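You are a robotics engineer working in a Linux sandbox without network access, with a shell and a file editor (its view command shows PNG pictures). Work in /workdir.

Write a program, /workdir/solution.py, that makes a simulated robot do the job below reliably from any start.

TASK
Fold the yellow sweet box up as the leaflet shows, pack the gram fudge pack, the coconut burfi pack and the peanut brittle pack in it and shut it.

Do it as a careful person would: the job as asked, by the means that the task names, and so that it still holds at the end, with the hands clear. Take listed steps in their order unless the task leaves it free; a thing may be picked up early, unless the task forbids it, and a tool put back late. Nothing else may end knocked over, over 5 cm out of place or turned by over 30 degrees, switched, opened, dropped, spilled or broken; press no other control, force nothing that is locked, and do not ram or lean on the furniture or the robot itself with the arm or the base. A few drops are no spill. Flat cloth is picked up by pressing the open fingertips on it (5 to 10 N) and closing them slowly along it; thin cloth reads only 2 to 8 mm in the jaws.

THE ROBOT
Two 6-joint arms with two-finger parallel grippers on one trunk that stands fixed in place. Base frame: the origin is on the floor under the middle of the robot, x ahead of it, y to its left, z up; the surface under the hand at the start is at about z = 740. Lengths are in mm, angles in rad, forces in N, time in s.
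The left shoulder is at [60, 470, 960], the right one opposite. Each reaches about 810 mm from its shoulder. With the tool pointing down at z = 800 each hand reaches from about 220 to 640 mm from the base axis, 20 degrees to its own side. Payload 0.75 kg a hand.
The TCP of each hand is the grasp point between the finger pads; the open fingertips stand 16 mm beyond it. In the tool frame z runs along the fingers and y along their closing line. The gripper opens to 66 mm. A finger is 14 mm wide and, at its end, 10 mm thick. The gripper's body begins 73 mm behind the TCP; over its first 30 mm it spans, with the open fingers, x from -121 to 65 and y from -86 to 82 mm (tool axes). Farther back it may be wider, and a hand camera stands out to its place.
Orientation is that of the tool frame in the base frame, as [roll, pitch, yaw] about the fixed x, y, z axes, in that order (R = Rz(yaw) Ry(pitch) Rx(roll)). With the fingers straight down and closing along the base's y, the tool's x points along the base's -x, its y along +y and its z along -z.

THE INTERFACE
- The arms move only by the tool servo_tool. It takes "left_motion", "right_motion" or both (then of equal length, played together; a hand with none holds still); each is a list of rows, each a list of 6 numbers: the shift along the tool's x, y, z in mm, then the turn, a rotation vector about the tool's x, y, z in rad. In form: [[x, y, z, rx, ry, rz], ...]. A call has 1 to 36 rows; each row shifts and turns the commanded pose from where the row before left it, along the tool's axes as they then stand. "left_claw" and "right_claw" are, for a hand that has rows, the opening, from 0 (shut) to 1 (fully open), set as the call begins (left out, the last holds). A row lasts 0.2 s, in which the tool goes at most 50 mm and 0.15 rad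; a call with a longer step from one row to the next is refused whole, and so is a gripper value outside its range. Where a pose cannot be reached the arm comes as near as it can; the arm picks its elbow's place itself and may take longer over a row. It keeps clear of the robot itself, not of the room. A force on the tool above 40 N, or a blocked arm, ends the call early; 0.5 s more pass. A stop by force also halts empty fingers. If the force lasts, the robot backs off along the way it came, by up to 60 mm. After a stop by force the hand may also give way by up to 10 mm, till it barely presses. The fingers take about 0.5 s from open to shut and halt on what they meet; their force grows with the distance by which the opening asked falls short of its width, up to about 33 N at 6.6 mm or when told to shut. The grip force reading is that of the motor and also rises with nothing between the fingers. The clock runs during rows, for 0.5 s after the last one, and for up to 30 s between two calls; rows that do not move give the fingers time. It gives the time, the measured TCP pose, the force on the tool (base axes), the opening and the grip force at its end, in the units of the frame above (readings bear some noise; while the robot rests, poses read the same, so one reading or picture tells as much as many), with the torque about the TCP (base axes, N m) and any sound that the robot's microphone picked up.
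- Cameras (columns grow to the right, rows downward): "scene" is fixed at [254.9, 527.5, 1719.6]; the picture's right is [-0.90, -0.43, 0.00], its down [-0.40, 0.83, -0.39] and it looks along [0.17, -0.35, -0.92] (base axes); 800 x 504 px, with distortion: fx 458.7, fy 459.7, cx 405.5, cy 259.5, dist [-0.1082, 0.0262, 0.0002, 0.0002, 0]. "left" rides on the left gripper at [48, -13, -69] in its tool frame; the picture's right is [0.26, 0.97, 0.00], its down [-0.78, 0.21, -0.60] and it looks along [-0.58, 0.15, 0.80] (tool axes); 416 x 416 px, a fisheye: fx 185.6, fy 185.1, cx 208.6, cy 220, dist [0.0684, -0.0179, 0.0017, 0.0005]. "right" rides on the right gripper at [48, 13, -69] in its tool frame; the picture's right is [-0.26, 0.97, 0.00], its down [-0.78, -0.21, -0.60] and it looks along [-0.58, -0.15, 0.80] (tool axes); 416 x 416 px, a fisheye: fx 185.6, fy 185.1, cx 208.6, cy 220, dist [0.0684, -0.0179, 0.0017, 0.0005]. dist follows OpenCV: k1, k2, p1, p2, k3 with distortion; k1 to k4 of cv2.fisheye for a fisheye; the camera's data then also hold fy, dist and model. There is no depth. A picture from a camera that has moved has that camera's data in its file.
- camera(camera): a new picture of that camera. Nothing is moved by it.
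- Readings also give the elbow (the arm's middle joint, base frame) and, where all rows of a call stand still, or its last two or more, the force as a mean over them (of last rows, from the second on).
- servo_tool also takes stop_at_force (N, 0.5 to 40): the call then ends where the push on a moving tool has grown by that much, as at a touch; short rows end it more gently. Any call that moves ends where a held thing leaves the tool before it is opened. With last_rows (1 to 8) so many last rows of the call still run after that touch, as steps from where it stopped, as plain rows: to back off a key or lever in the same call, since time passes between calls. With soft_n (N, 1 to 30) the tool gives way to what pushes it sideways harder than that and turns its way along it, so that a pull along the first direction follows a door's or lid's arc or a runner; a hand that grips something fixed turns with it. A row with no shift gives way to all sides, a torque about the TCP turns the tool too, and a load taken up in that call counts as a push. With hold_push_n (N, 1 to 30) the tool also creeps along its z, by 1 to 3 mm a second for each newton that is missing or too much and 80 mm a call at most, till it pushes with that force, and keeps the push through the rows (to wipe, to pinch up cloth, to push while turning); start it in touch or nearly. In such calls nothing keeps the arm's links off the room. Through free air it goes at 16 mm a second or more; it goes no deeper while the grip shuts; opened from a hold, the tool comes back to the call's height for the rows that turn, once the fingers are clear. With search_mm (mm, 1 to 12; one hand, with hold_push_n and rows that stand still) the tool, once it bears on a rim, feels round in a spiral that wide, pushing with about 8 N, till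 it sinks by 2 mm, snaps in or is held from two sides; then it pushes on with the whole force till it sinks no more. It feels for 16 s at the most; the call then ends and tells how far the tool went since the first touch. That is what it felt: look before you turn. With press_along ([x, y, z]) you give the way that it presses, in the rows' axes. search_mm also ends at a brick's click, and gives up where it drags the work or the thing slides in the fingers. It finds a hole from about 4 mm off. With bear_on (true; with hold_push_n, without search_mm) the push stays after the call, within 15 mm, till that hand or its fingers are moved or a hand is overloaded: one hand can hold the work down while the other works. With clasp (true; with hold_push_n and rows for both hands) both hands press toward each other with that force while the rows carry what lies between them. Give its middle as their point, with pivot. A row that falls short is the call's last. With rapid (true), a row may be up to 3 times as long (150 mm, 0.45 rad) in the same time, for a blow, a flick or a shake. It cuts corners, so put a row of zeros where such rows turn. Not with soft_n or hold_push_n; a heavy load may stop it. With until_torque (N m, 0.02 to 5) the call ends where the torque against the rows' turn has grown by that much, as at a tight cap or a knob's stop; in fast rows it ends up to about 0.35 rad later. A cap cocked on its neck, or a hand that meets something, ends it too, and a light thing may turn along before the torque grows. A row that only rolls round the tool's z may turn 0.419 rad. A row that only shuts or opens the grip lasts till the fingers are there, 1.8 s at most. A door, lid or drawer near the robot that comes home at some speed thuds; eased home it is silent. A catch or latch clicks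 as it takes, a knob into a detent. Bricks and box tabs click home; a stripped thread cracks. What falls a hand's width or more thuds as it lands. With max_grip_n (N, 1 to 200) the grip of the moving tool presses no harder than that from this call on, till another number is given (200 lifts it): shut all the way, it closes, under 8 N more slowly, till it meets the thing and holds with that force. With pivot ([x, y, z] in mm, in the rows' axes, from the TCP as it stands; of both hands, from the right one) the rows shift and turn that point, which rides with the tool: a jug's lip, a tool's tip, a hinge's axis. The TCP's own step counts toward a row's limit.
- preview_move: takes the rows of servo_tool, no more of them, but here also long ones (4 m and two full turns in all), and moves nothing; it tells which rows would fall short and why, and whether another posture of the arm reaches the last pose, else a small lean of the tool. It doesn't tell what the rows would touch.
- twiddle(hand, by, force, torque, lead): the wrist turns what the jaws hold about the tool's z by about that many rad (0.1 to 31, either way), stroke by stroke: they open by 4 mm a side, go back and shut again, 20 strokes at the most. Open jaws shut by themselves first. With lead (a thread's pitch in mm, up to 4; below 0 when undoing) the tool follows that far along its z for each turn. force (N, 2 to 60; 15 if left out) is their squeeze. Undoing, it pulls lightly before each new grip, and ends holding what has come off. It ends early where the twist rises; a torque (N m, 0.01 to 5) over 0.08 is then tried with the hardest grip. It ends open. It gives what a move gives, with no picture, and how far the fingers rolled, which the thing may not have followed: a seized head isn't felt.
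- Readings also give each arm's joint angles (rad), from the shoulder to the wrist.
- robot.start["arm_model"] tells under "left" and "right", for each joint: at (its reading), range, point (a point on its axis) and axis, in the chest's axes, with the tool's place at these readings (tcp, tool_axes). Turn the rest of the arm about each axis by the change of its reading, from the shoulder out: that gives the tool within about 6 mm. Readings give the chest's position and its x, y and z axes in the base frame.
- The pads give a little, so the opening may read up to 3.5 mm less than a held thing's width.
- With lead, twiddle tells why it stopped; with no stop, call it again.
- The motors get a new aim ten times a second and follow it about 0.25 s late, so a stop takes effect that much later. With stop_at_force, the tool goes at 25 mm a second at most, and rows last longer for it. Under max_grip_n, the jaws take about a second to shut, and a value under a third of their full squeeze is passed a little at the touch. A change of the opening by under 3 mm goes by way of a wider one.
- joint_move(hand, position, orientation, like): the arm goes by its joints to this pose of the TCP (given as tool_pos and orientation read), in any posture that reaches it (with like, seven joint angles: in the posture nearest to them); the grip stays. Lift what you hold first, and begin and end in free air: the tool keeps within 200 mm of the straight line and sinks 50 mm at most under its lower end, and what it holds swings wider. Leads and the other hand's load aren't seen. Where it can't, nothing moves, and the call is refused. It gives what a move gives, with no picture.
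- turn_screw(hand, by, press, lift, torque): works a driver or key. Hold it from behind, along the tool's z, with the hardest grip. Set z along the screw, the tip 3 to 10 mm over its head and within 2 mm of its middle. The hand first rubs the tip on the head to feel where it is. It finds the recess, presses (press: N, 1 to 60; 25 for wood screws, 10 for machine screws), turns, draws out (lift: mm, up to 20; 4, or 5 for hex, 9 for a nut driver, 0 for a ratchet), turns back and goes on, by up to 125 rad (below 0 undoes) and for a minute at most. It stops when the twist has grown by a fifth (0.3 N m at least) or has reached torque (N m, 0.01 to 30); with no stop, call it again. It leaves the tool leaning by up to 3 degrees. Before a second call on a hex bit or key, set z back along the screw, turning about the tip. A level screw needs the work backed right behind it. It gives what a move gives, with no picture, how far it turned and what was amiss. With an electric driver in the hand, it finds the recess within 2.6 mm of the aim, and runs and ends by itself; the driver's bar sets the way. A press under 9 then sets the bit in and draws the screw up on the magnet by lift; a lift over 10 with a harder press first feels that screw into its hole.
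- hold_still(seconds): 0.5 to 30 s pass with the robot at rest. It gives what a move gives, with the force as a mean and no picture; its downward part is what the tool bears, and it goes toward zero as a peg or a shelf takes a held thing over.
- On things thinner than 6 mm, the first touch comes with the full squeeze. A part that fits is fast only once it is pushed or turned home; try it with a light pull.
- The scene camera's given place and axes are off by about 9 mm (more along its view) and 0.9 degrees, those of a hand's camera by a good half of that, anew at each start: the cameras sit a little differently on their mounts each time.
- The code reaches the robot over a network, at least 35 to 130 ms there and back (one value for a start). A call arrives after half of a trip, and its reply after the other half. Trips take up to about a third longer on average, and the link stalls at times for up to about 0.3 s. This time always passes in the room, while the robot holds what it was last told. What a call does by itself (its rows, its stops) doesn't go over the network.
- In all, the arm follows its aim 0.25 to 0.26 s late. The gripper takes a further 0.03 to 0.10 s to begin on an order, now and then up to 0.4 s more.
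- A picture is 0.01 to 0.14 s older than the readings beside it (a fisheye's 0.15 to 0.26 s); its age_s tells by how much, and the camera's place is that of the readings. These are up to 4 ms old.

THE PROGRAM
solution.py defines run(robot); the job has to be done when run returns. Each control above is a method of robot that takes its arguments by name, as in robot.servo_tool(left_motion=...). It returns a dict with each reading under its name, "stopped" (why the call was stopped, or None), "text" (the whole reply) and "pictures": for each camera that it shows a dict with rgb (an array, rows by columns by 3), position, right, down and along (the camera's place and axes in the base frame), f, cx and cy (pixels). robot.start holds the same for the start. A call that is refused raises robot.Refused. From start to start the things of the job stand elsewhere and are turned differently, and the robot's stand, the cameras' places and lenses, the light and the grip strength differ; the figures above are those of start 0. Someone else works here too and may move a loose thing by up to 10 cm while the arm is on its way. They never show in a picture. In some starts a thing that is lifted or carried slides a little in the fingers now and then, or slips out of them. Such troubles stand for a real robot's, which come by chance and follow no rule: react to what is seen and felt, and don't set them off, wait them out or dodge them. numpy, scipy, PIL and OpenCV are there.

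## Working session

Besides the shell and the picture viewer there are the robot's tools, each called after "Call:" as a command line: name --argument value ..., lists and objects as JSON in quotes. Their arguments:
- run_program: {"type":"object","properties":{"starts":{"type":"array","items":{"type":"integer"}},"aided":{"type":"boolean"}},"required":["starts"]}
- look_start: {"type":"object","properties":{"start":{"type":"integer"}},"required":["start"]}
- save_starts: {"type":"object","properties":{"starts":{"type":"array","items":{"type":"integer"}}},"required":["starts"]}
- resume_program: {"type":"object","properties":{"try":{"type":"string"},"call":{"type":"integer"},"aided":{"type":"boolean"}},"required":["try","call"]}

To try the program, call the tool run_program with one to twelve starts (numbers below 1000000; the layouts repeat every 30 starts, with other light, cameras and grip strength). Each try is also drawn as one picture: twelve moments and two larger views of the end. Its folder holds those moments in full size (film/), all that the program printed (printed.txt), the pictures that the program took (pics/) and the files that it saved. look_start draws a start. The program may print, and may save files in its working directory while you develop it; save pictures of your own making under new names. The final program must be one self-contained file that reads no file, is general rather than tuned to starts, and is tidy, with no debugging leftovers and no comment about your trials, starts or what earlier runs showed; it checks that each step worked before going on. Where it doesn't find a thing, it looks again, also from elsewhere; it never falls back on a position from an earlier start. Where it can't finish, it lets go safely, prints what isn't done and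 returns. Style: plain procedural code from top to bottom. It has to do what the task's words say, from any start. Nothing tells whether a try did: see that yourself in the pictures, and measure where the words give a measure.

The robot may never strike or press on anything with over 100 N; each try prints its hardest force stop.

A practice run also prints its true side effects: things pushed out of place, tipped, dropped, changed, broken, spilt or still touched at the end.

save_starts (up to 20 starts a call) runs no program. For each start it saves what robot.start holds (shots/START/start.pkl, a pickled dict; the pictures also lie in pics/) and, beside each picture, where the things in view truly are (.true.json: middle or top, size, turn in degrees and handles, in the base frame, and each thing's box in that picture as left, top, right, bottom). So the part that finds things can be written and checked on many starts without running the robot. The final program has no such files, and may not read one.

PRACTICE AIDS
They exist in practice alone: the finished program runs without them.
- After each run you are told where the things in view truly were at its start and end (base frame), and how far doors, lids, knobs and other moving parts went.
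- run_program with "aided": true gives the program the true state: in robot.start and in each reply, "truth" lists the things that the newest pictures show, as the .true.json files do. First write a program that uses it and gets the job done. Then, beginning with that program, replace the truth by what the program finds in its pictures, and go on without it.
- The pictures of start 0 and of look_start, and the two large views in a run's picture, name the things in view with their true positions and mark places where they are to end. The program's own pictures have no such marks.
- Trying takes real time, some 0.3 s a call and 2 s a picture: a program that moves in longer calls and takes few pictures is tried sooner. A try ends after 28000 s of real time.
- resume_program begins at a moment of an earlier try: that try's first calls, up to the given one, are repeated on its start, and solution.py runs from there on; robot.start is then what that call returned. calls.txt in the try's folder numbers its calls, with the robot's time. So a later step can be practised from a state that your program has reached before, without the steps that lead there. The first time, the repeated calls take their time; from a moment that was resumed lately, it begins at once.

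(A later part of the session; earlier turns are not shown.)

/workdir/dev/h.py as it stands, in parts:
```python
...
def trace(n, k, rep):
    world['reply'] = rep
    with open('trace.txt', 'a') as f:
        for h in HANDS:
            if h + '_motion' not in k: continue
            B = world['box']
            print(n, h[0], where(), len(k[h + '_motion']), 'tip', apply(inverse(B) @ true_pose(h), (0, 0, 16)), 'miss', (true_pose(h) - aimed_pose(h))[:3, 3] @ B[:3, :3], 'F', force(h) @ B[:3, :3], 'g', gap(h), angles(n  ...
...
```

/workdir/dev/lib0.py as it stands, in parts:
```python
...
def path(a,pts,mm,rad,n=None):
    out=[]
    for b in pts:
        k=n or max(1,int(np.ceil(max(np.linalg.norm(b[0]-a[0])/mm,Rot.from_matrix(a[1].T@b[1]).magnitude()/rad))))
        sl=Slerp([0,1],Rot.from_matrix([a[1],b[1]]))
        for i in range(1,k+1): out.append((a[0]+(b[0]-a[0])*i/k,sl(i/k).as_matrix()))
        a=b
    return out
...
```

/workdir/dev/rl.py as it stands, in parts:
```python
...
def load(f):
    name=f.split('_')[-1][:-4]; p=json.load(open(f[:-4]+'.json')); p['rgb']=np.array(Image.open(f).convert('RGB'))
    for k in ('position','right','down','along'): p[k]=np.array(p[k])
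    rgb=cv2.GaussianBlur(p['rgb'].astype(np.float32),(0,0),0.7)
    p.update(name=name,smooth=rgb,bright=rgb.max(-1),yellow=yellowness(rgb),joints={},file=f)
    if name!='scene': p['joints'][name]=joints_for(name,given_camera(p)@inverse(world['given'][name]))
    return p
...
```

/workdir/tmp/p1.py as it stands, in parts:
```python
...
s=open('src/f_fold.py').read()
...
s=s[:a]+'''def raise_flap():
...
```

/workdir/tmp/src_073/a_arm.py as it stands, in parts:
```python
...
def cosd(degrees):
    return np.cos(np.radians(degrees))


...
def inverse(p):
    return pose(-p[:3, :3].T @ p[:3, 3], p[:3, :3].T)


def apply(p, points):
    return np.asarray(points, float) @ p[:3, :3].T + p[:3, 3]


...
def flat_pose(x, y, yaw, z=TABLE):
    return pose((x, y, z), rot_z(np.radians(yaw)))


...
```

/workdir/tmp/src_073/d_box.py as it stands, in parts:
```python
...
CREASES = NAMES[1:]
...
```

```bash
cd /workdir && cat dev/h.py | head -120; grep -n "shut_lid" runs/072_start32/trace.txt | cut -c1-260 | head -30
```

```text
# ---------------------------------------------------------------- practice harness
import pickle, time, os, re, traceback
np.set_printoptions(precision=1, suppress=True, linewidth=220)
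TR = {}; DEV = {'obs': 0}
def log(*a, **k):
    with open('log.txt', 'a') as f: print(*a, file=f, **k)
def short(n): return n.replace('yellow sweet box', 'box').replace('box ', '')
SKIP = ('f', 'where', 'trace', 'play', 'run', '<module>', '<lambda>', 'repeat', 'move', 'fold_box', 'job', 'dev_observe', 'dev_find', 'dev_survey', 'dev_wrap', '<dictcomp>', '<listcomp>')
def where():
    return '>'.join(f.name for f in traceback.extract_stack() if f.filename.endswith('solution.py') and f.name not in SKIP)
def force(h): return np.array(world['reply'][h + '_ft_force'])
def trace(n, k, rep):
    world['reply'] = rep
    with open('trace.txt', 'a') as f:
        for h in HANDS:
            if h + '_motion' not in k: continue
            B = world['box']
            print(n, h[0], where(), len(k[h + '_motion']), 'tip', apply(inverse(B) @ true_pose(h), (0, 0, 16)), 'miss', (true_pose(h) - aimed_pose(h))[:3, 3] @ B[:3, :3], 'F', force(h) @ B[:3, :3], 'g', gap(h), angles(n - 1, True) if 'box' in TR else '', file=f)
class Counting:
    def __init__(s, r): s.r = r; s.n = 0; s.start = r.start; s.Refused = r.Refused; s.note(r.start)
    def note(s, rep):
        for t in rep.get('truth', []) or []: TR[short(t['name'])] = dict(t, n=s.n)
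    def __getattr__(s, name):
        def f(**k):
            rep = getattr(s.r, name)(**k); s.n += 1; s.note(rep)
            if name == 'servo_tool' and 'box' in world: trace(s.n, k, rep)
            if rep.get('stopped'): log('  STOP', s.n, re.sub(r'stopped in |the commanded.*|\(the readings.*','',rep['stopped'])[:110], where())
            odd = [k for k in rep if not re.match(r'(time|left_|right_|chest|left joints|right joints|stopped|truth|text|pictures|taken|stops so far)', k)]
            if odd: log('  KEY', s.n, [(k, str(rep[k])[:60]) for k in odd], where())
            return rep
        return f
def abbr(k): return ''.join(w[0] for w in k.split()) if k != 'lid' else k
def tbox():
    b = TR['box']; return flat_pose(b['centre'][0], b['centre'][1], b['yaw'])
def ebox(): return world['bias'] @ tbox()
def tname(n):
    side, _, rest = n.partition(' ')
    if n in ('front', 'back'): return n + ' wall'
    if n == 'tuck': return 'tuck flap'
    if n == 'lid': return n
    return side + ' ' + {'outer': 'outer wall', 'top': 'wall top', 'inner': 'inner wall', 'wing': 'lid wing'}.get(rest, rest)
def angles(n, fresh_only=False):
    s = ' '.join('%s=%.0f%s' % (abbr(k), TR[tname(k)]['now'], '' if TR[tname(k)]['n'] > n else '?') for k in CREASES if tname(k) in TR and abs(TR[tname(k)]['now']) > 2.5 and (TR[tname(k)]['n'] > n or not fresh_only))
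    b = TR['box']; return s + (' | box %s yaw %s tilt %s' % ([int(v) for v in b['centre']], int(b['yaw']), b['tilt']) if b['n'] > n else '')
def save(name):
    w = {k: v for k, v in world.items() if k not in ('robot',)}
    w['reply'] = {k: v for k, v in w['reply'].items() if k != 'pictures'}
    pickle.dump((w, TR, world['robot'].n, DEV), open('ck_%s.pkl' % name, 'wb'))
def load(robot, run, name):
    w, tr, n, dev = pickle.load(open('/workdir/runs/%s/ck_%s.pkl' % (run, name), 'rb'))
    world.update(w); TR.update(tr); DEV.update(dev); world['robot'] = Counting(robot); world['robot'].n = n
    if 'left_tool_pos' in robot.start:
        log('resume diff', np.array(robot.start['left_tool_pos']) - w['reply']['left_tool_pos'], np.array(robot.start['right_tool_pos']) - w['reply']['right_tool_pos'])
def bare(p): return {k: v for k, v in p.items() if k not in ('smooth', 'bright', 'yellow', 'votes', 'hidden', 'shade', 'edges', 'camera')}
def calib(): return {k: world[k] for k in ('offset', 'mount', 'shoulder')}
real_observe, real_find, real_survey, real_track, real_run, real_calibrate = observe, find_pack, survey, track, run, calibrate
def track(pictures, box, folds, worked):
    t = time.process_time(); s = real_track(pictures, box, folds, worked)
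    DEV['tracks'].append('%.2f' % agreement(pictures, s)); DEV['cpu'] = time.process_time() - t
    DEV['last'] = dict(pics=[bare(p) for p in pictures], start=box, before=dict(folds), worked=dict(worked), locked=set(world['locked']), state=s, cal=calib())
    return s
def dev_observe(**expected):
    n0 = world['robot'].n; DEV['tracks'] = []; DEV['obs'] += 1; box0 = world['box']
    try:
        return real_observe(**expected)
    finally:
        B = world['box']; F = world['fold']; txt = ''; o = dict(DEV.pop('last', {}), where=where())
        fresh = {n: TR.get(tname(n), {}).get('n', -1) > n0 for n in CREASES}; true = {n: TR.get(tname(n), {}).get('now', 0.0) for n in CREASES}
        if 'box' in TR and 'bias' in world:
            T = ebox(); o.update(box=T, fold=true, fresh=fresh, tilt=TR['box']['tilt'])
            txt = 'ERR %.0f %.0f %.0f' % (*(B - T)[:2, 3], wrap(yaw_of(B) - yaw_of(T))) + ''.join(' %s=%.0f/%.0f' % (abbr(k), F[k], true[k]) for k in CREASES if fresh[k] and abs(F[k] - true[k]) > 5.5) + (' TILT %s' % TR['box']['tilt'] if TR['box']['tilt'] > 1 else '')
        pickle.dump(o, open('obs_%02d.pkl' % DEV['obs'], 'wb'))
        log('%02d' % DEV['obs'], 'c%d' % world['robot'].n, 't%d' % world['reply']['time'], where().split('>')[-1], '(%.0f %.0f %.0f)' % (*B[:2, 3], yaw_of(B)),
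            ' '.join('%s=%.0f' % (abbr(k), F[k]) for k in CREASES if k not in world['locked'] and abs(F[k]) > 3), 'A', ','.join(DEV['tracks']), txt)
        save('%02d' % DEV['obs'])
def dev_find(pictures, name, near=None):
    p = real_find(pictures, name, near); t = TR.get(name + ' pack'); txt = ''
    if t and p is not None and 'bias' in world:
        T = world['bias'] @ flat_pose(*t['centre'][:2], t['yaw'], t['centre'][2])
        txt = 'ERR %.0f %.0f %.0f z %.0f tilt %s%s' % (*(p - T)[:2, 3], wrap(2 * (yaw_of(p) - yaw_of(T))) / 2, t['centre'][2], t['tilt'], '' if t['n'] > world['robot'].n - 6 else ' (old)')
    DEV['packs'] = DEV.get('packs', 0) + 1
    pickle.dump(dict(pics=[bare(q) for q in pictures], name=name, near=near, found=p, cal=calib(), truth=t, bias=world.get('bias'), box=world.get('box'), fold=world.get('fold')), open('pk_%02d.pkl' % DEV['packs'], 'wb'))
    log('  pack%02d' % DEV['packs'], 'c%d' % world['robot'].n, where().split('>')[-1], name.split()[0], None if p is None else '(%.0f %.0f %.0f)' % (*p[:2, 3], yaw_of(p)), txt)
    return p
real_shift = lengthwise_shift
def lengthwise_shift(pictures, colours, pack):
    s = real_shift(pictures, colours, pack)
    if pack[2, 3] > 800:
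        DEV['held'] = DEV.get('held', 0) + 1
        t = [(np.linalg.norm(v['centre'] - pack[:3, 3]), k) for k, v in TR.items() if k.endswith(' pack')]
        true = apply(inverse(pack) @ world['bias'], TR[min(t)[1]]['centre']) if t and 'bias' in world else None
        log('  held c%d' % world['robot'].n, s, 'true', true)
        pickle.dump(dict(pics=[bare(q) for q in pictures], pack=pack, cal=calib(), true=true, s=s), open('held_%02d.pkl' % DEV['held'], 'wb'))
    return s
def calibrate(pictures, fingers):
    pickle.dump(dict(pics=[bare(p) for p in pictures], fingers=[(bare(p), e) for p, e in fingers], world={k: world[k] for k in ('place', 'given', 'mount', 'offset', 'shoulder')}), open('cal.pkl', 'wb'))
    t = time.process_time(); r = real_calibrate(pictures, fingers)
    log('cal', {k: r.count(k) for k in set(r)}, 'cpu %.0f' % (time.process_time() - t), 'L', np.degrees(world['offset']['left']), 'R', np.degrees(world['offset']['right']))
    return r
def dev_survey():
    real_survey()
    if 'box' in TR:
        world['bias'] = flat_pose(*world['place']) @ inverse(tbox())
        log('place', world['place'], 'edge', world['edge'], 'leaflet', world['leaflet'], 'basket', world['basket'], 'true', TR['box']['centre'], TR['box']['yaw'])
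observe, find_pack, survey = dev_observe, dev_find, dev_survey
def run(robot):
    try:
        real_run(Counting(robot))
    except Exception:
        log(traceback.format_exc()); raise
    log('END c%d t%d' % (world['robot'].n, world['reply']['time']), angles(-1) if 'box' in TR else '')
def job(*steps):
    try:
        for s in steps: s()
    except Trouble as t:
        log('TROUBLE', t); print('TROUBLE', t)
    except Exception:
        log(traceback.format_exc()); raise
734:990 l shut_box>shut_lid 4 tip [-84.4 -75.8 277.1] miss [-0.  -1.7 -2.8] F [ 1.1  1.  -6.5] g 66.0 f=86 lid=-5 t=57 lo=90 lt=95 li=84 lfe=90 lbe=90 lw=90 rw=89 | box [408, 330, 741] yaw -65 tilt 0
735:991 l shut_box>shut_lid>swing 32 tip [ -0.1  81.8 265. ] miss [ 0.  -0.3 -4.5] F [-6.8 -9.6 -5. ] g 66.0 b=86 lid=-5 t=57 lt=95 li=84 lbe=90 lw=90 rt=93 rbe=90 rw=89 | box [408, 330, 741] yaw -65 tilt 0
736:992 l shut_box>shut_lid 2 tip [ -0.5  81.8 238.3] miss [-0.4 -0.3 -1.2] F [ 1.8 -0.1  4.6] g 66.0 b=86 lid=-5 t=57 lt=95 li=84 lbe=90 lw=90 rt=93 ri=87 rbe=90 rw=89 | box [408, 330, 741] yaw -65 tilt 0
737:993 l shut_box>shut_lid>settle 1 tip [ -0.1  82.4 236.3] miss [-0.1  0.2 -3.2] F [9.1 9.6 1.8] g 66.0 b=86 lid=-5 t=57 lt=95 li=84 lbe=90 lw=90 rt=93 ri=87 rbe=90 rw=89 | box [408, 330, 741] yaw -65 tilt 0
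738:994 l shut_box>shut_lid>settle 1 tip [  0.3  81.7 241.2] miss [ 0.3 -0.7  1.7] F [ 6.8 10.2  1.6] g 66.0 b=86 lid=-5 t=57 lt=95 li=84 lbe=90 lw=90 rt=93 ri=87 rbe=90 rw=89 | box [408, 330, 741] yaw -65 tilt 0
739:995 l shut_box>shut_lid>settle 1 tip [ -0.5  82.2 239.6] miss [-0.5 -0.2  0.2] F [-5.8 -7.4 -1.7] g 66.0 b=86 lid=-5 t=57 lt=95 li=84 lbe=90 lw=90 rt=93 ri=87 rbe=90 rw=89 | box [408, 330, 741] yaw -65 tilt 0
740:996 l shut_box>shut_lid 14 tip [  1.   73.8 181.9] miss [ 1.  -0.5  1.2] F [1.7 1.3 7.1] g 66.0 b=86 lid=-4 t=112 lt=95 li=84 lbe=90 lw=90 rt=93 ri=87 rbe=90 rw=89 | box [408, 330, 741] yaw -65 tilt 0
741:997 l shut_box>shut_lid 2 tip [  1.1  62.8 182.5] miss [1.1 1.2 1.8] F [ 7.2 10.   2.7] g 41.5 b=86 lid=-4 t=112 lt=95 li=84 lbe=90 lw=90 rt=93 ri=87 rbe=90 rw=89 | box [408, 330, 741] yaw -65 tilt 0
742:998 l shut_box>shut_lid 3 tip [  1.5  43.8 178. ] miss [1.5 0.5 2.4] F [6.3 9.1 1.5] g 40.9 b=86 lid=6 t=112 lt=95 li=84 lbe=90 lw=90 rt=93 ri=87 rbe=90 rw=89 | box [408, 330, 741] yaw -65 tilt 0
743:999 l shut_box>shut_lid 3 tip [  1.5  26.8 170.3] miss [1.3 0.3 2.6] F [8.2 9.4 2.4] g 40.9 f=86 b=86 lid=16 t=112 lt=95 li=84 lw=90 rt=93 ri=87 rbe=90 rw=89 | box [408, 330, 741] yaw -65 tilt 0
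744:1000 l shut_box>shut_lid 3 tip [  1.3  12.  160.5] miss [1.1 0.1 3.6] F [9.1 8.1 1.8] g 41.3 f=86 b=86 lid=25 t=112 lt=95 li=84 lw=90 ro=90 rt=93 ri=87 rw=89 | box [408, 330, 741] yaw -65 tilt 0
745:1001 l shut_box>shut_lid 3 tip [  1.5  -0.7 147.6] miss [ 1.4 -0.5  3.7] F [8.7 6.9 1.8] g 43.5 f=86 b=88 lid=31 t=115 lt=95 li=84 lw=90 ro=90 rt=93 ri=87 rw=89 | box [408, 330, 741] yaw -65 tilt 0
746:1002 l shut_box>shut_lid 3 tip [  2.6  -8.6 134.4] miss [2.3 0.8 5.4] F [3.9 4.6 2.6] g 44.2 f=86 b=89 lid=38 t=118 lt=95 li=85 lw=90 rt=93 ri=87 rfe=90 rw=89 | box [408, 330, 741] yaw -65 tilt 0
747:1003 l shut_box>shut_lid 3 tip [  3.  -16.3 113.8] miss [ 2.8 -0.8  0.9] F [-1.1 -1.4  6.9] g 46.7 f=86 b=90 lid=49 t=122 lt=95 li=85 lw=90 rt=92 ri=87 rfe=90 rw=89 | box [408, 330, 741] yaw -65 tilt 0
748:1004 l shut_box>shut_lid 3 tip [  2.7 -19.8  98.1] miss [ 2.5 -1.2  1.3] F [0.9 0.3 6.9] g 52.5 f=86 b=90 lid=58 t=120 lt=95 li=85 lw=90 rt=92 ri=87 rfe=90 rw=89 | box [408, 330, 741] yaw -65 tilt 0
749:1005 l shut_box>shut_lid 3 tip [  2.7 -21.7  81. ] miss [ 2.5 -2.  -0.1] F [ 2.  -0.5  6.9] g 52.1 f=86 b=91 lid=71 t=121 lt=95 lfe=90 lw=90 rt=92 ri=87 rfe=90 rw=89 | box [409, 330, 741] yaw -65 tilt 0
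750:1006 l shut_box>shut_lid 6 tip [  0.3 -35.4  86.3] miss [0.2 0.3 0.2] F [-5.8 -4.6  2.3] g 65.9 f=85 b=91 lid=78 t=98 lt=95 lfe=90 lw=90 rt=92 ri=87 rfe=90 rw=89 | box [407, 330, 741] yaw -65 tilt 0
751:1007 l shut_box>shut_lid 4 tip [  0.6 -36.8  72.9] miss [ 0.5 -0.8  1.8] F [1.3 0.1 6.5] g 65.6 f=85 b=91 lid=90 t=89 lt=95 lfe=90 lw=90 rt=92 ri=87 rfe=90 rw=89 | box [407, 330, 741] yaw -65 tilt 0
752:1008 l shut_box>shut_lid>press 3 tip [  0.4 -36.9  72.2] miss [ 0.4 -0.9  1. ] F [0.5 0.6 7.2] g 65.8 f=85 b=91 lid=91 t=88 lt=95 lfe=90 lw=90 rt=92 ri=87 rfe=90 rw=89 | box [407, 330, 741] yaw -65 tilt 0
753:1010 l shut_box>shut_lid>let_up>press 3 tip [  0.3 -36.7  72.3] miss [ 0.3 -0.8  1.2] F [ 2.9 -0.2 -1.1] g 65.5 f=85 b=91 lid=91 t=88 lt=95 lfe=90 lw=90 rt=92 ri=87 rfe=90 rw=89 | box [407, 330, 741] yaw -65 tilt 0
754:1011 l shut_box>shut_lid>let_up 5 tip [ -2.2 -36.8 173.9] miss [-2.2 -0.9 -2.3] F [-0.4 -0.  -6.9] g 66.1 f=85 b=91 lid=91 t=88 lt=95 li=85 lfe=90 lw=90 rt=92 rfe=90 rw=89 | box [407, 330, 741] yaw -65 tilt 0
755:1012 l shut_box>shut_lid>observe>look_round>stand_by>swing 31 tip [-84.3 -74.6 200.5] miss [0.7 0.4 0.5] F [7.8 6.2 1.5] g 66.1 f=85 b=91 lid=91 t=88 lo=90 lt=95 li=85 lfe=90 lbe=90 lw=90 rt=92 | box [407, 330, 741] yaw -65 tilt 0
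756:1013 l shut_box>shut_lid>observe>look_round>swing 2 tip [-70.7 -76.1 204.9] miss [-0.5 -0.9 -0. ] F [8.3 4.9 3.2] g 66.1 f=85 b=91 lid=91 t=88 lo=90 lt=95 li=85 lfe=90 lbe=90 lw=90 rt=92 | box [407, 330, 741] yaw -65 tilt 0
757:1016 l shut_box>shut_lid>observe>look_round>swing 15 tip [-203.9   17.8  174.9] miss [ 1.  -1.8 -5.2] F [ 2.9 -8.4 -1. ] g 66.1 b=91 lid=91 t=88 lo=90 lt=95 li=85 lfe=90 lbe=90 lw=90 | box [407, 330, 741] yaw -65 tilt 0
758:1019 l shut_box>shut_lid>observe>look_round>stand_by>swing 15 tip [-85.7 -74.  200.6] miss [-0.6  1.2  0.7] F [7.3 5.4 2.2] g 66.1 f=85 b=91 lid=91 t=88 lo=90 lt=95 li=85 lfe=90 lbe=90 lw=90 rt=92 | box [407, 330, 741] yaw -65 tilt 0
```

```bash
cd /workdir && cat > dev/lids.py <<'EOF'
import glob,re,sys
for f in sorted(sum([glob.glob('/workdir/runs/%s_start*/trace.txt'%r) for r in sys.argv[1:]],[])):
    L=[l for l in open(f) if 'shut_lid' in l]
    if not L: continue
    g=lambda l,k:(re.search(r' %s=(-?\d+)'%k,l) or [0,'?'])[1]
    L=[l for l in L if 'observe' not in l and 'settle' not in l and 'swing' not in l]
    print(f[14:-10],' '.join('%s/%s'%(g(l,'lid'),g(l,'t')) for l in L[1:]),'b',g(L[0],'b'),g(L[-1],'b'),'w',g(L[0],'lw'),g(L[0],'rw'),g(L[-1],'lw'),g(L[-1],'rw'))
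EOF
python3 dev/lids.py 061 066 067 068 069 070 071 072 | cut -c1-220
```

```text
061_start0 3/42 ?/112 4/113 12/110 21/111 28/112 36/113 44/110 55/112 64/111 71/108 79/97 91/88 91/88 91/88 91/88 b ? 91 w 92 89 92 89
061_start16 3/44 4/114 10/110 16/108 25/106 32/106 40/106 47/108 58/107 67/105 76/105 80/96 92/87 92/87 92/87 92/87 b 91 90 w 92 96 92 96
061_start18 3/41 5/112 5/113 13/110 20/110 28/111 36/110 45/112 56/111 67/109 72/105 81/96 91/88 91/88 91/88 91/88 b 90 91 w 91 90 91 90
061_start25 3/44 3/111 3/111 11/109 20/110 27/111 34/114 39/115 50/116 59/123 66/122 77/99 84/94 84/94 84/94 84/94 b ? ? w 91 91 91 91
061_start3 3/43 3/112 3/113 11/112 19/112 27/113 36/115 43/113 54/112 62/114 72/108 77/98 90/90 91/88 91/88 91/88 b ? 91 w 91 91 91 91
061_start8 ?/46 ?/113 3/113 11/112 19/113 27/114 34/114 42/118 52/118 62/120 70/119 79/97 91/88 91/88 91/88 91/88 b ? ? w 93 90 93 90
069_start12 3/43 3/112 4/115 11/111 19/111 27/112 34/112 42/114 54/113 61/114 71/113 81/99 91/96 92/94 92/87 90/89 90/89 94/85 94/85 94/85 94/85 b ? 88 w 93 91 93 91
069_start20 3/42 3/112 4/113 11/110 19/111 27/110 35/112 43/115 54/114 67/120 72/110 80/97 91/88 91/88 91/88 91/88 b ? 91 w 92 89 92 89
069_start22 ?/55 ?/111 ?/112 8/111 17/112 25/111 32/113 40/114 52/116 59/118 70/118 77/98 90/90 91/88 91/88 91/88 b 90 91 w 92 91 92 90
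070_start2 3/44 ?/112 7/112 14/110 22/110 28/111 36/114 44/114 55/113 62/110 70/108 77/98 89/90 91/88 91/88 91/88 b ? ? w 91 96 91 96
070_start29 -4/58 -5/111 ?/109 6/108 15/110 24/109 31/112 39/116 49/116 59/116 69/117 77/98 89/90 91/88 91/88 91/88 b ? 91 w 93 91 93 91
070_start41 3/44 ?/112 ?/110 10/109 18/112 26/112 33/114 40/117 53/121 61/122 70/120 79/98 91/88 91/88 91/89 91/89 b ? 91 w 92 91 92 91
070_start45 ?/48 ?/114 ?/115 8/112 17/112 25/111 33/113 40/113 52/113 62/117 71/109 78/98 91/88 91/88 91/88 91/88 b ? 91 w 93 92 93 92
070_start46 3/41 4/112 4/113 12/110 20/111 28/113 35/113 43/113 55/112 64/114 74/112 78/97 91/88 92/88 92/88 92/88 b ? 90 w 90 90 90 90
070_start53 ?/45 ?/109 ?/111 8/109 18/112 26/114 32/114 40/114 52/110 60/114 70/113 77/98 90/90 91/88 91/88 91/88 b ? 91 w 96 88 96 89
070_start54 3/41 3/114 4/114 11/112 20/114 26/113 33/115 41/117 44/120 44/124 42/128 74/101 86/96 86/93 91/89 91/89 b ? 91 w 94 83 94 89
070_start55 3/43 ?/112 3/112 10/111 18/112 26/112 33/114 41/117 51/118 58/119 67/120 77/98 91/89 91/88 91/88 91/88 b 89 91 w 92 92 92 92
070_start58 ?/54 ?/114 ?/112 10/111 19/111 27/110 32/114 41/114 54/118 62/111 73/110 80/97 91/88 91/88 91/88 91/88 b 89 91 w 89 89 89 89
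071_start30 3/42 3/112 4/112 12/111 20/111 28/112 35/112 43/114 54/114 63/116 73/113 77/98 91/89 91/88 91/88 91/88 b ? 91 w 90 89 90 89
071_start31 3/44 ?/111 ?/112 10/111 18/112 25/113 34/114 43/116 53/122 60/121 68/119 78/98 91/88 91/88 91/88 91/88 b ? 91 w 92 92 92 92
071_start33 ?/45 ?/112 3/115 10/112 18/113 25/113 33/113 40/113 53/116 60/117 68/118 77/98 91/88 91/88 91/88 91/88 b 91 91 w 91 90 91 90
071_start34 3/43 ?/112 3/114 11/112 20/113 27/114 34/114 43/117 52/119 60/123 66/113 78/98 91/88 91/88 91/88 91/88 b ? 91 w 91 90 91 90
071_start36 3/42 ?/110 4/114 12/110 20/108 29/107 36/108 44/108 56/109 64/109 72/108 76/98 90/89 91/88 91/88 91/88 b 91 91 w 94 89 94 89
071_start38 3/42 ?/112 3/113 10/110 18/112 26/113 32/113 40/117 53/120 61/119 69/119 77/98 91/88 91/88 91/88 91/88 b ? 91 w 89 88 89 89
071_start40 -3/56 -3/113 -3/113 6/111 14/112 23/112 32/112 41/112 52/114 62/110 71/112 78/98 91/89 91/88 91/88 91/88 b 91 91 w 91 90 91 90
071_start43 3/43 3/114 7/111 15/107 23/106 30/107 38/107 45/111 57/112 64/112 72/112 79/97 91/89 91/89 91/88 91/88 b ? 91 w 96 86 96 89
071_start44 3/42 3/114 5/112 13/113 20/113 27/114 34/113 43/117 53/116 65/117 73/113 89/99 97/96 97/96 97/96 93/85 93/85 97/82 97/82 97/82 97/82 b 91 85 w 95 90 94 90
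071_start47 3/45 ?/110 ?/112 9/113 18/114 20/116 19/125 19/138 19/133 20/129 20/136 4/107 3/106 4/105 3/105 -16/104 b ? 91 w 92 81 92 80
071_start49 ?/52 ?/115 ?/115 9/112 18/114 26/115 35/114 42/116 53/116 64/117 71/113 79/97 91/88 91/88 91/88 91/88 b 90 91 w 91 90 91 90
071_start54 3/42 3/112 3/113 10/111 19/111 26/111 34/112 43/113 54/114 62/115 71/110 77/98 91/88 91/88 91/88 91/88 b ? 91 w 94 89 94 89
072_start32 -5/57 -4/112 -4/112 6/112 16/112 25/112 31/115 38/118 49/122 58/120 71/121 78/98 90/89 91/88 91/88 91/88 b ? 91 w 90 89 90 89
072_start35 3/44 ?/110 ?/111 9/110 17/112 24/113 32/115 38/114 49/122 57/122 64/123 76/99 89/90 90/89 91/88 91/88 b ? 91 w 92 92 92 92
072_start37 3/41 ?/111 3/113 10/111 19/112 26/113 34/116 41/114 53/120 60/114 70/116 78/98 90/89 91/88 91/88 91/88 b ? 91 w 89 91 89 91
072_start39 3/42 3/109 5/111 12/108 20/109 28/109 36/110 44/110 54/111 63/109 71/110 77/98 90/89 91/88 91/88 91/88 b ? 91 w 90 94 90 94
072_start42 3/42 3/112 3/113 10/110 18/112 27/114 34/114 42/114 54/115 63/118 71/116 78/98 91/88 91/88 91/88 91/88 b ? 91 w 94 89 94 89
072_start56 3/44 3/111 3/113 12/111 20/111 29/113 34/115 43/114 53/113 61/117 72/117 79/97 91/88 91/88 91/88 91/88 b ? ? w 89 90 89 90
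072_start59 3/43 ?/110 ?/112 9/110 17/112 24/114 32/118 36/120 48/122 57/125 66/128 74/100 91/89 91/88 91/89 91/89 b ? 91 w 91 92 91 92
072_start71 3/44 3/112 4/112 12/109 20/110 27/112 34/110 43/112 54/114 64/112 72/111 79/97 91/88 91/88 91/88 91/88 b ? 91 w 90 92 90 92
072_start75 3/43 3/111 5/112 12/109 20/109 28/110 35/110 44/112 53/111 61/112 70/111 76/98 91/89 91/88 91/88 91/88 b ? 91 w 93 93 93 93
072_start76 3/42 ?/112 3/112 11/109 18/110 24/113 33/123 38/117 50/119 59/119 67/117 76/99 90/89 90/89 91/89 91/89 b 90 91 w 93 91 92 90
072_start85 ?/55 ?/115 ?/115 9/112 17/114 25/113 34/116 43/117 52/121 62/119 71/118 79/97 91/88 91/88 91/88 91/88 b ? 91 w 91 90 91 90
072_start88 3/43 4/113 3/111 12/109 19/110 27/112 35/112 43/112 54/113 62/114 70/113 78/98 91/88 91/88 91/88 91/88 b ? 91 w 93 90 93 90
```

```bash
cd /workdir && cat > dev/lids2.py <<'EOF'
import glob,re,sys,os
exec(open('/workdir/dev/off.py').read())
R=[]
for d in sorted(sum([glob.glob('/workdir/runs/%s_start*'%r) for r in sys.argv[1:]],[])):
    if not os.path.exists(d+'/trace.txt'): continue
    L=[l for l in open(d+'/trace.txt') if 'shut_lid' in l and 'observe' not in l and 'settle' not in l and 'swing' not in l]
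    if not L: continue
    g=lambda l,k:int((re.search(r' %s=(-?\d+)'%k,l) or [0,'-99'])[1])
    ts=[(g(l,'lid'),g(l,'t')) for l in L[1:14]]
    os_=[pickle.load(open(f,'rb')) for f in sorted(glob.glob(d+'/obs_*.pkl'))[-5:]]
    o=[o for o in os_ if 'bend_tuck' in o['where']]
    if not o or ts[-1][0]<80: continue
    o=o[-1]; s=o['state']; T=o['box']; est=dict(zip(CREASES,s[3:]))
    def hinge(B,b): return apply(inverse(T)@B,(0,61+72.8*cosd(b),0))[1]
    B=flat_pose(*s[:3]); tb=o['fold']['back']
    fr=lambda B,b:apply(inverse(T)@B,(0,-61-72.2*cosd(b),0))[1]
    mid=[t for l,t in ts if 50<=l<=64]
    miss=[np.array(re.search(r'miss \[(.*?)\]',l)[1].split(),float) for l in L[8:11]]
    R.append((hinge(B,est['back'])-hinge(T,91),hinge(B,90)-hinge(T,91),max(t for l,t in ts),min(mid or [0]),np.mean(miss,0)[1]))
    print(d[14:],'b est %.0f true %.0f lid %.0f/%.0f'%(est['back'],tb,est['lid'],o['fold']['lid']),'hinge err %.1f with90 %.1f max %d atwall %d missy %.1f'%R[-1],'w %.0f %.0f'%(o['fold']['left wing'],o['fold']['right wing']))
R=np.array(R); print(np.corrcoef(R.T)); print(R.mean(0),R.std(0))
EOF
python3 dev/lids2.py 069 070 071 072
```

```text
069_start12 b est 90 true 91 lid 5/3 hinge err 1.3 with90 1.3 max 115 atwall 113 missy -0.9 w 93 91
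069_start20 b est 91 true 91 lid 4/3 hinge err 0.0 with90 0.9 max 120 atwall 114 missy -0.2 w 92 89
069_start22 b est 91 true 90 lid -0/0 hinge err 2.1 with90 3.5 max 118 atwall 116 missy 0.3 w 92 91
070_start2 b est 88 true 91 lid 9/3 hinge err 4.3 with90 1.3 max 114 atwall 110 missy 1.0 w 91 96
070_start29 b est 89 true 88 lid -2/-4 hinge err 5.2 with90 3.8 max 117 atwall 116 missy -0.8 w 93 91
070_start41 b est 87 true 88 lid 6/3 hinge err 5.5 with90 1.0 max 122 atwall 121 missy 3.2 w 92 91
070_start45 b est 90 true 90 lid -0/-2 hinge err -0.2 with90 -0.3 max 117 atwall 113 missy 1.7 w 93 92
070_start46 b est 86 true 88 lid 6/3 hinge err 6.7 with90 2.1 max 114 atwall 112 missy -2.3 w 90 90
070_start53 b est 91 true 91 lid 1/0 hinge err 0.7 with90 1.4 max 114 atwall 110 missy 2.1 w 96 88
070_start54 b est 88 true 91 lid 9/3 hinge err 4.5 with90 1.9 max 128 atwall 0 missy 3.5 w 94 83
070_start55 b est 88 true 89 lid 5/3 hinge err 4.1 with90 1.5 max 120 atwall 118 missy 2.5 w 92 92
070_start58 b est 89 true 89 lid -1/0 hinge err 3.4 with90 2.7 max 118 atwall 111 missy -2.2 w 89 89
071_start30 b est 88 true 89 lid 5/3 hinge err 3.8 with90 1.2 max 116 atwall 114 missy -0.2 w 90 89
071_start31 b est 86 true 88 lid 5/3 hinge err 5.3 with90 0.4 max 122 atwall 121 missy 2.4 w 92 92
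071_start33 b est 90 true 91 lid 4/2 hinge err -0.1 with90 0.3 max 118 atwall 116 missy 2.5 w 91 90
071_start34 b est 89 true 89 lid 3/3 hinge err 2.1 with90 0.4 max 123 atwall 119 missy 1.2 w 91 90
071_start36 b est 90 true 91 lid 4/3 hinge err 1.6 with90 2.1 max 114 atwall 109 missy -2.7 w 94 89
071_start38 b est 90 true 90 lid 5/3 hinge err 2.7 with90 2.4 max 120 atwall 119 missy 2.5 w 89 88
071_start40 b est 94 true 91 lid -6/-3 hinge err 0.6 with90 5.3 max 114 atwall 110 missy -1.0 w 91 90
071_start43 b est 90 true 91 lid 6/3 hinge err 1.1 with90 0.6 max 114 atwall 112 missy -0.2 w 96 86
071_start44 b est 90 true 91 lid 4/3 hinge err 5.0 with90 5.4 max 117 atwall 116 missy 0.9 w 95 90
071_start49 b est 91 true 90 lid 1/0 hinge err 2.5 with90 3.4 max 117 atwall 116 missy -0.9 w 91 90
071_start54 b est 91 true 91 lid 4/3 hinge err 1.4 with90 2.1 max 115 atwall 114 missy -0.7 w 94 89
072_start32 b est 85 true 86 lid -3/-5 hinge err 8.4 with90 2.3 max 122 atwall 120 missy -0.4 w 90 89
072_start35 b est 89 true 90 lid 5/3 hinge err 3.1 with90 1.3 max 123 atwall 122 missy 3.4 w 92 92
072_start37 b est 90 true 91 lid 5/3 hinge err 2.3 with90 2.8 max 120 atwall 114 missy 1.2 w 89 91
072_start39 b est 90 true 90 lid 4/3 hinge err 0.3 with90 0.1 max 111 atwall 109 missy -1.9 w 90 94
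072_start42 b est 90 true 91 lid 4/3 hinge err 1.8 with90 2.3 max 118 atwall 115 missy 0.8 w 94 89
072_start56 b est 88 true 89 lid 4/3 hinge err 4.0 with90 2.1 max 117 atwall 113 missy -0.8 w 89 90
072_start59 b est 91 true 91 lid 3/3 hinge err 0.4 with90 1.2 max 128 atwall 125 missy 5.1 w 91 92
072_start71 b est 89 true 91 lid 5/3 hinge err 1.6 with90 0.9 max 114 atwall 112 missy -1.5 w 90 92
072_start75 b est 90 true 91 lid 4/3 hinge err -0.1 with90 0.6 max 112 atwall 111 missy -1.8 w 93 93
072_start76 b est 90 true 90 lid 4/3 hinge err 1.6 with90 1.3 max 123 atwall 119 missy 0.3 w 93 91
072_start85 b est 90 true 90 lid 3/-2 hinge err 2.7 with90 2.9 max 121 atwall 119 missy 0.3 w 91 90
072_start88 b est 91 true 91 lid 4/3 hinge err 0.6 with90 1.4 max 114 atwall 113 missy -0.7 w 93 90
[[ 1.    0.3   0.27 -0.09  0.04]
 [ 0.3   1.   -0.04 -0.01 -0.2 ]
 [ 0.27 -0.04  1.   -0.24  0.73]
 [-0.09 -0.01 -0.24  1.   -0.13]
 [ 0.04 -0.2   0.73 -0.13  1.  ]]
[  2.59   1.83 118.   111.77   0.45] [ 2.08  1.31  4.1  19.57  1.87]
```

```bash
cd /workdir && for r in 072_start59 072_start35 070_start41 071_start36 072_start76 072_start75; do echo $r; grep "shut_box>shut_lid " runs/$r/trace.txt | sed -n '3,12p' | sed -E 's/.*(miss \[[^]]*\]).*( lid=-?[0-9]+).*( t=[0-9]+).*/\1\2\3/' | cut -c1-60 | tr '\n' ';' | tr -s ' '; echo; done; sed -n 1,140p src/f_fold.py
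```

```text
072_start59
907 l shut_box>shut_lid 14 tip [ 2.2 48.8 177.4] miss [2.1;908 l shut_box>shut_lid 2 tip [ 2.7 37.1 176.3] miss [2.5 ;miss [2.7 4.5 6.3] lid=9 t=110;miss [2.5 5.3 5.9] lid=17 t=112;miss [2.9 6.1 6.4] lid=24 t=114;miss [3.8 5.1 6.6] lid=32 t=118;miss [4.8 5.7 7.8] lid=36 t=120;miss [4.8 4.8 3.7] lid=48 t=122;miss [4.6 4.9 2.7] lid=57 t=125;miss [4.4 5.8 1.6] lid=66 t=128;
072_start35
960 l shut_box>shut_lid 14 tip [ 4. 52.3 179. ] miss [3.8;961 l shut_box>shut_lid 2 tip [ 3.9 40.9 178.4] miss [3.8 ;miss [4.3 3.3 6.5] lid=9 t=110;miss [4.8 3.5 6.6] lid=17 t=112;miss [5.2 4.4 6.9] lid=24 t=113;miss [5.9 4. 8. ] lid=32 t=115;miss [7.5 3.3 8.8] lid=38 t=114;miss [8.4 3.3 3.9] lid=49 t=122;miss [8.3 3.6 3.2] lid=57 t=122;miss [8.3 3.8 4.7] lid=64 t=123;
070_start41
916 l shut_box>shut_lid 14 tip [ 3.1 56.3 177.4] miss [3.1;917 l shut_box>shut_lid 2 tip [ 3.7 44.4 179.4] miss [3.7 ;miss [3.4 2.9 6.4] lid=10 t=109;miss [3.5 3.2 5.8] lid=18 t=112;miss [4. 3.1 7.3] lid=26 t=112;miss [4.1 3.8 7.6] lid=33 t=114;miss [5.1 5. 8. ] lid=40 t=117;miss [ 5.6 2. -0.5] lid=53 t=121;miss [5. 2.5 0.2] lid=61 t=122;miss [4.3 2.7 0.6] lid=70 t=120;
071_start36
1033 l shut_box>shut_lid 14 tip [ 1.1 45.3 175.1] miss [ 1;miss [ 0.3 -0.9 -1.4] lid=4 t=114;miss [ 0.2 -0.7 2.5] lid=12 t=110;miss [ 0. -1.5 3.4] lid=20 t=108;miss [-0.1 -2.7 3.9] lid=29 t=107;miss [ 0.2 -2.1 3.9] lid=36 t=108;miss [ 0.5 -2.3 4.3] lid=44 t=108;miss [-0.5 -3.6 -1. ] lid=56 t=109;miss [-0.8 -2.2 -0.5] lid=64 t=109;miss [-1. -2.1 -0.6] lid=72 t=108;
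072_start76
1035 l shut_box>shut_lid 14 tip [ 1.7 48.9 176.1] miss [1.;miss [2.6 1.3 2.7] lid=3 t=112;miss [2.9 2. 5.9] lid=11 t=109;miss [2.9 2.9 7.2] lid=18 t=110;miss [4.2 1.6 6.3] lid=24 t=113;miss [4.7 2.2 7.5] lid=33 t=123;miss [6.3 1.3 7.8] lid=38 t=117;miss [ 6.7 -0.4 2.3] lid=50 t=119;miss [ 7.4 -0.1 2. ] lid=59 t=119;miss [7.6 0.3 1.8] lid=67 t=117;
072_start75
miss [ 0.2 -1.5 2. ] lid=3 t=111;miss [ 1.1 -1.4 0.1] lid=5 t=112;miss [0.8 0.1 3.8] lid=12 t=109;miss [1.2 0.1 4.6] lid=20 t=109;miss [ 2.3 -0.3 4.1] lid=28 t=110;miss [3.1 0.1 5.4] lid=35 t=110;miss [ 4.4 -1.6 5. ] lid=44 t=112;miss [ 5.4 -2. 2.6] lid=53 t=111;miss [ 5.5 -1.7 2.5] lid=61 t=112;miss [ 5.8 -2.5 2.3] lid=70 t=111;


# ---------------------------------------------------------------- basic moves

PRESSING_EDGE = {"left": (0, -PAD, TIP), "right": (7, 0, TIP)}


def set_down(hand, p, grip, force, spot=(0, 0, TIP)):
    """Brings the fingertips down on a flat surface and leans on it."""
    swing(hand, raised(p @ pose((0, 0, -50)), 15), grip=grip)
    move(hand, raised(p, 6))
    settle(hand)
    move(hand, p, step=3)
    press(hand, -force * UP, spot)


def let_up(hand, distance):
    """Stops pressing and withdraws: the left hand straight up, the right along its fingers."""
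    press(hand, (0, 0, 0))
    lifted = raised(aimed_pose(hand), 15)
    move(hand, lifted, raised(lifted, distance) if hand == "left" else lifted @ pose((0, 0, -distance)))


def pressing_pose(hand, point):
    """How a hand presses on a point. The right slants as far as its reach needs.

    The nearer its shoulder, the stiffer the left arm: it then aims higher and trails its fingers, lest they wedge."""
    distance = distance_from(hand, point)
    if hand == "left":
        axes = tool_axes(leaning(180, np.interp(distance, (320, 500), (28, 0))), (-1, 0, 0))
        return tool_at(point + 0.025 * (370 - distance) * UP, axes, PRESSING_EDGE[hand])
    heading = heading_from(hand, point) + np.interp(point[0], (290, 360), (20, 0))
    axes = tool_axes(leaning(heading, np.interp(distance, (630, 712), (28, 44))), leaning(heading + 90, 90))
    return tool_at(point, axes, PRESSING_EDGE[hand])


def pin(hand, spot, force, grip=0.0):
    """Pins a spot of the flat card to the table."""
    set_down(hand, pressing_pose(hand, apply(world["box"], (*spot, CARD))), grip, force, PRESSING_EDGE[hand])
    world["pinned"][hand] = np.r_[spot, apply(true_pose(hand), PRESSING_EDGE[hand])[2] - TABLE]


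def slide(hands, goal, sidestep=0.0, force=8.0):
    """Slides the card under the pinning fingertips toward the goal, after a sidestep to the left."""
    def way(hand, boxes, lag=0):
        return [joints_for(hand, pressing_pose(hand, apply(box, world["pinned"][hand]) + lag)) for box in boxes]

    def way_left(hand, box):
        return (apply(box, world["pinned"][hand]) - apply(true_pose(hand), world["spot"][hand])) * (1, 1, 0)

    aside = pose((0, sidestep, 0)) @ world["box"]
    boxes = [b for leg in ((world["box"], aside), (aside, goal)) for b in between(*leg, steps_between(*leg, 8.0, 0.03))]
    for hand in hands:
        press(hand, force * (0.2 * way_left(hand, goal) / max(np.linalg.norm(way_left(hand, goal)), 40) - UP))
    if play({hand: way(hand, boxes) for hand in hands}):
        play({hand: way(hand, [goal] * 4, np.clip(way_left(hand, goal), -12, 12)) for hand in hands})
        for hand in hands:
            world["push"][hand] = -force * UP
        play({hand: way(hand, [goal] * 3) for hand in hands})
    world["box"] = min(boxes, key=lambda box: np.linalg.norm(way_left("left", box)))
    for hand in hands:
        let_up(hand, 120 if hand == "left" else 20)


def finger_on(name, along, bulk):
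    """The pose of the shut fingers as a function of where their leading edge is, out from a crease and above it.

    The hand's bulky side points along the box's direction bulk."""
    frame = crease(name, along, **FLAT)
    axes = tool_axes(-UP, np.cross(UP, frame[:3, :3].T @ world["box"][:3, :3] @ bulk))
    leading = -axes[0] * (7, PAD, 0) + (0, 0, TIP)

    def finger(x, z, tilt=0.0):
        return frame @ tool_at((x, 0, z - CARD / 2), rot_y(np.radians(tilt)) @ axes, leading)

    return finger


def crease_up(name, along, length, bulk, top, push=4.0, tilts=(-5, 0, -8)):
    """Lifts a flat panel so far that it stays clear of the table.

    The shut fingers push against its edge, which clings to them as they rise. Each try tilts them differently."""
    frame, finger = crease(name, along, **FLAT), finger_on(name, along, bulk)
    tilt = tilts[world["try"] % len(tilts)]
    set_down("left", finger(length + 6, 0.3, tilt), 0, 2)
    press("left", -2 * UP - push * frame[:3, 0])
    move("left", finger(length - 2, -0.7, tilt), step=2)
    world["push"]["left"] = -push * frame[:3, 0]
    move("left", *[finger((length - 2) * cosd(a), (length - 2) * sind(a), tilt * (1 - a / top))
                   for a in range(2, top + 1, 2)])
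    world["push"]["left"] = np.zeros(3)
    pause(3)
    move("left", finger(length + 15, length * sind(top)), step=10)
    move("left", raised(aimed_pose("left"), 90))


def wing_grasp(wall, lid, wing):
    frame = folded(crease("left wing", 174, back=wall, lid=lid), wing)
    return frame @ tool_at((32, 0, 0), tool_axes((-cosd(20), sind(20), 0), UP), (0, 0, 7))


def lift_wing():
    crease_up("left wing", 205, 64.4, (0, 1, 0), 52)
    observe(wing=36)


def lead_back_wall(stages):
    """Takes the left wing in the jaws and leads back wall, lid and wing through stages: their angles and a wait."""
    start = (angle("back"), angle("lid"), max(angle("wing"), 52 - 1.3 * angle("back")))
    aside = apply(world["box"], (-185, 20, 160))
    swing("left", pose(aside, wing_grasp(*start)[:3, :3]), grip=46)
    move("left", wing_grasp(*start) @ pose((0, 0, -75)), wing_grasp(*start) @ pose((0, 0, -50)))
    settle("left")
    move("left", wing_grasp(*start), step=8)
    set_grip("left", 0)
    for *goal, wait in stages if gap("left") > 0.9 else ():
        count = int(np.abs(np.subtract(goal, start)).max() / 4) + 2
        move("left", *[wing_grasp(*turns) for turns in np.linspace(start, goal, count)[1:]])
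        if wait:
            pause(wait)
        start = goal
    set_grip("left", 46)
    clear = aimed_pose("left") @ pose((0, 0, -75))
    move("left", clear, pose(aside, clear[:3, :3]))


def overfold_back_wall():
    """Folds the back wall well over and holds it there, so that it springs back to upright."""
    rising = [stage for stage in ((45, 0, 40, 0), (90, -10, 15, 0)) if stage[0] > angle("back") + 20]
    lead_back_wall(rising + [(140, -28, -28, 0), (155, -38, -38, 3), (161, -41, -41, 3), (167, -44, -42, 8),
                             (120, -15, -20, 0), (90, 8, 5, 0)])
    observe(back=89, lid=0, wing=-8, left_back_ear=-36, right_back_ear=-36)


def nudge_back_wall():
    lead_back_wall([(98, 0, angle("wing"), 2)])
    observe(back=88)


def behind_front_wall(a):
```

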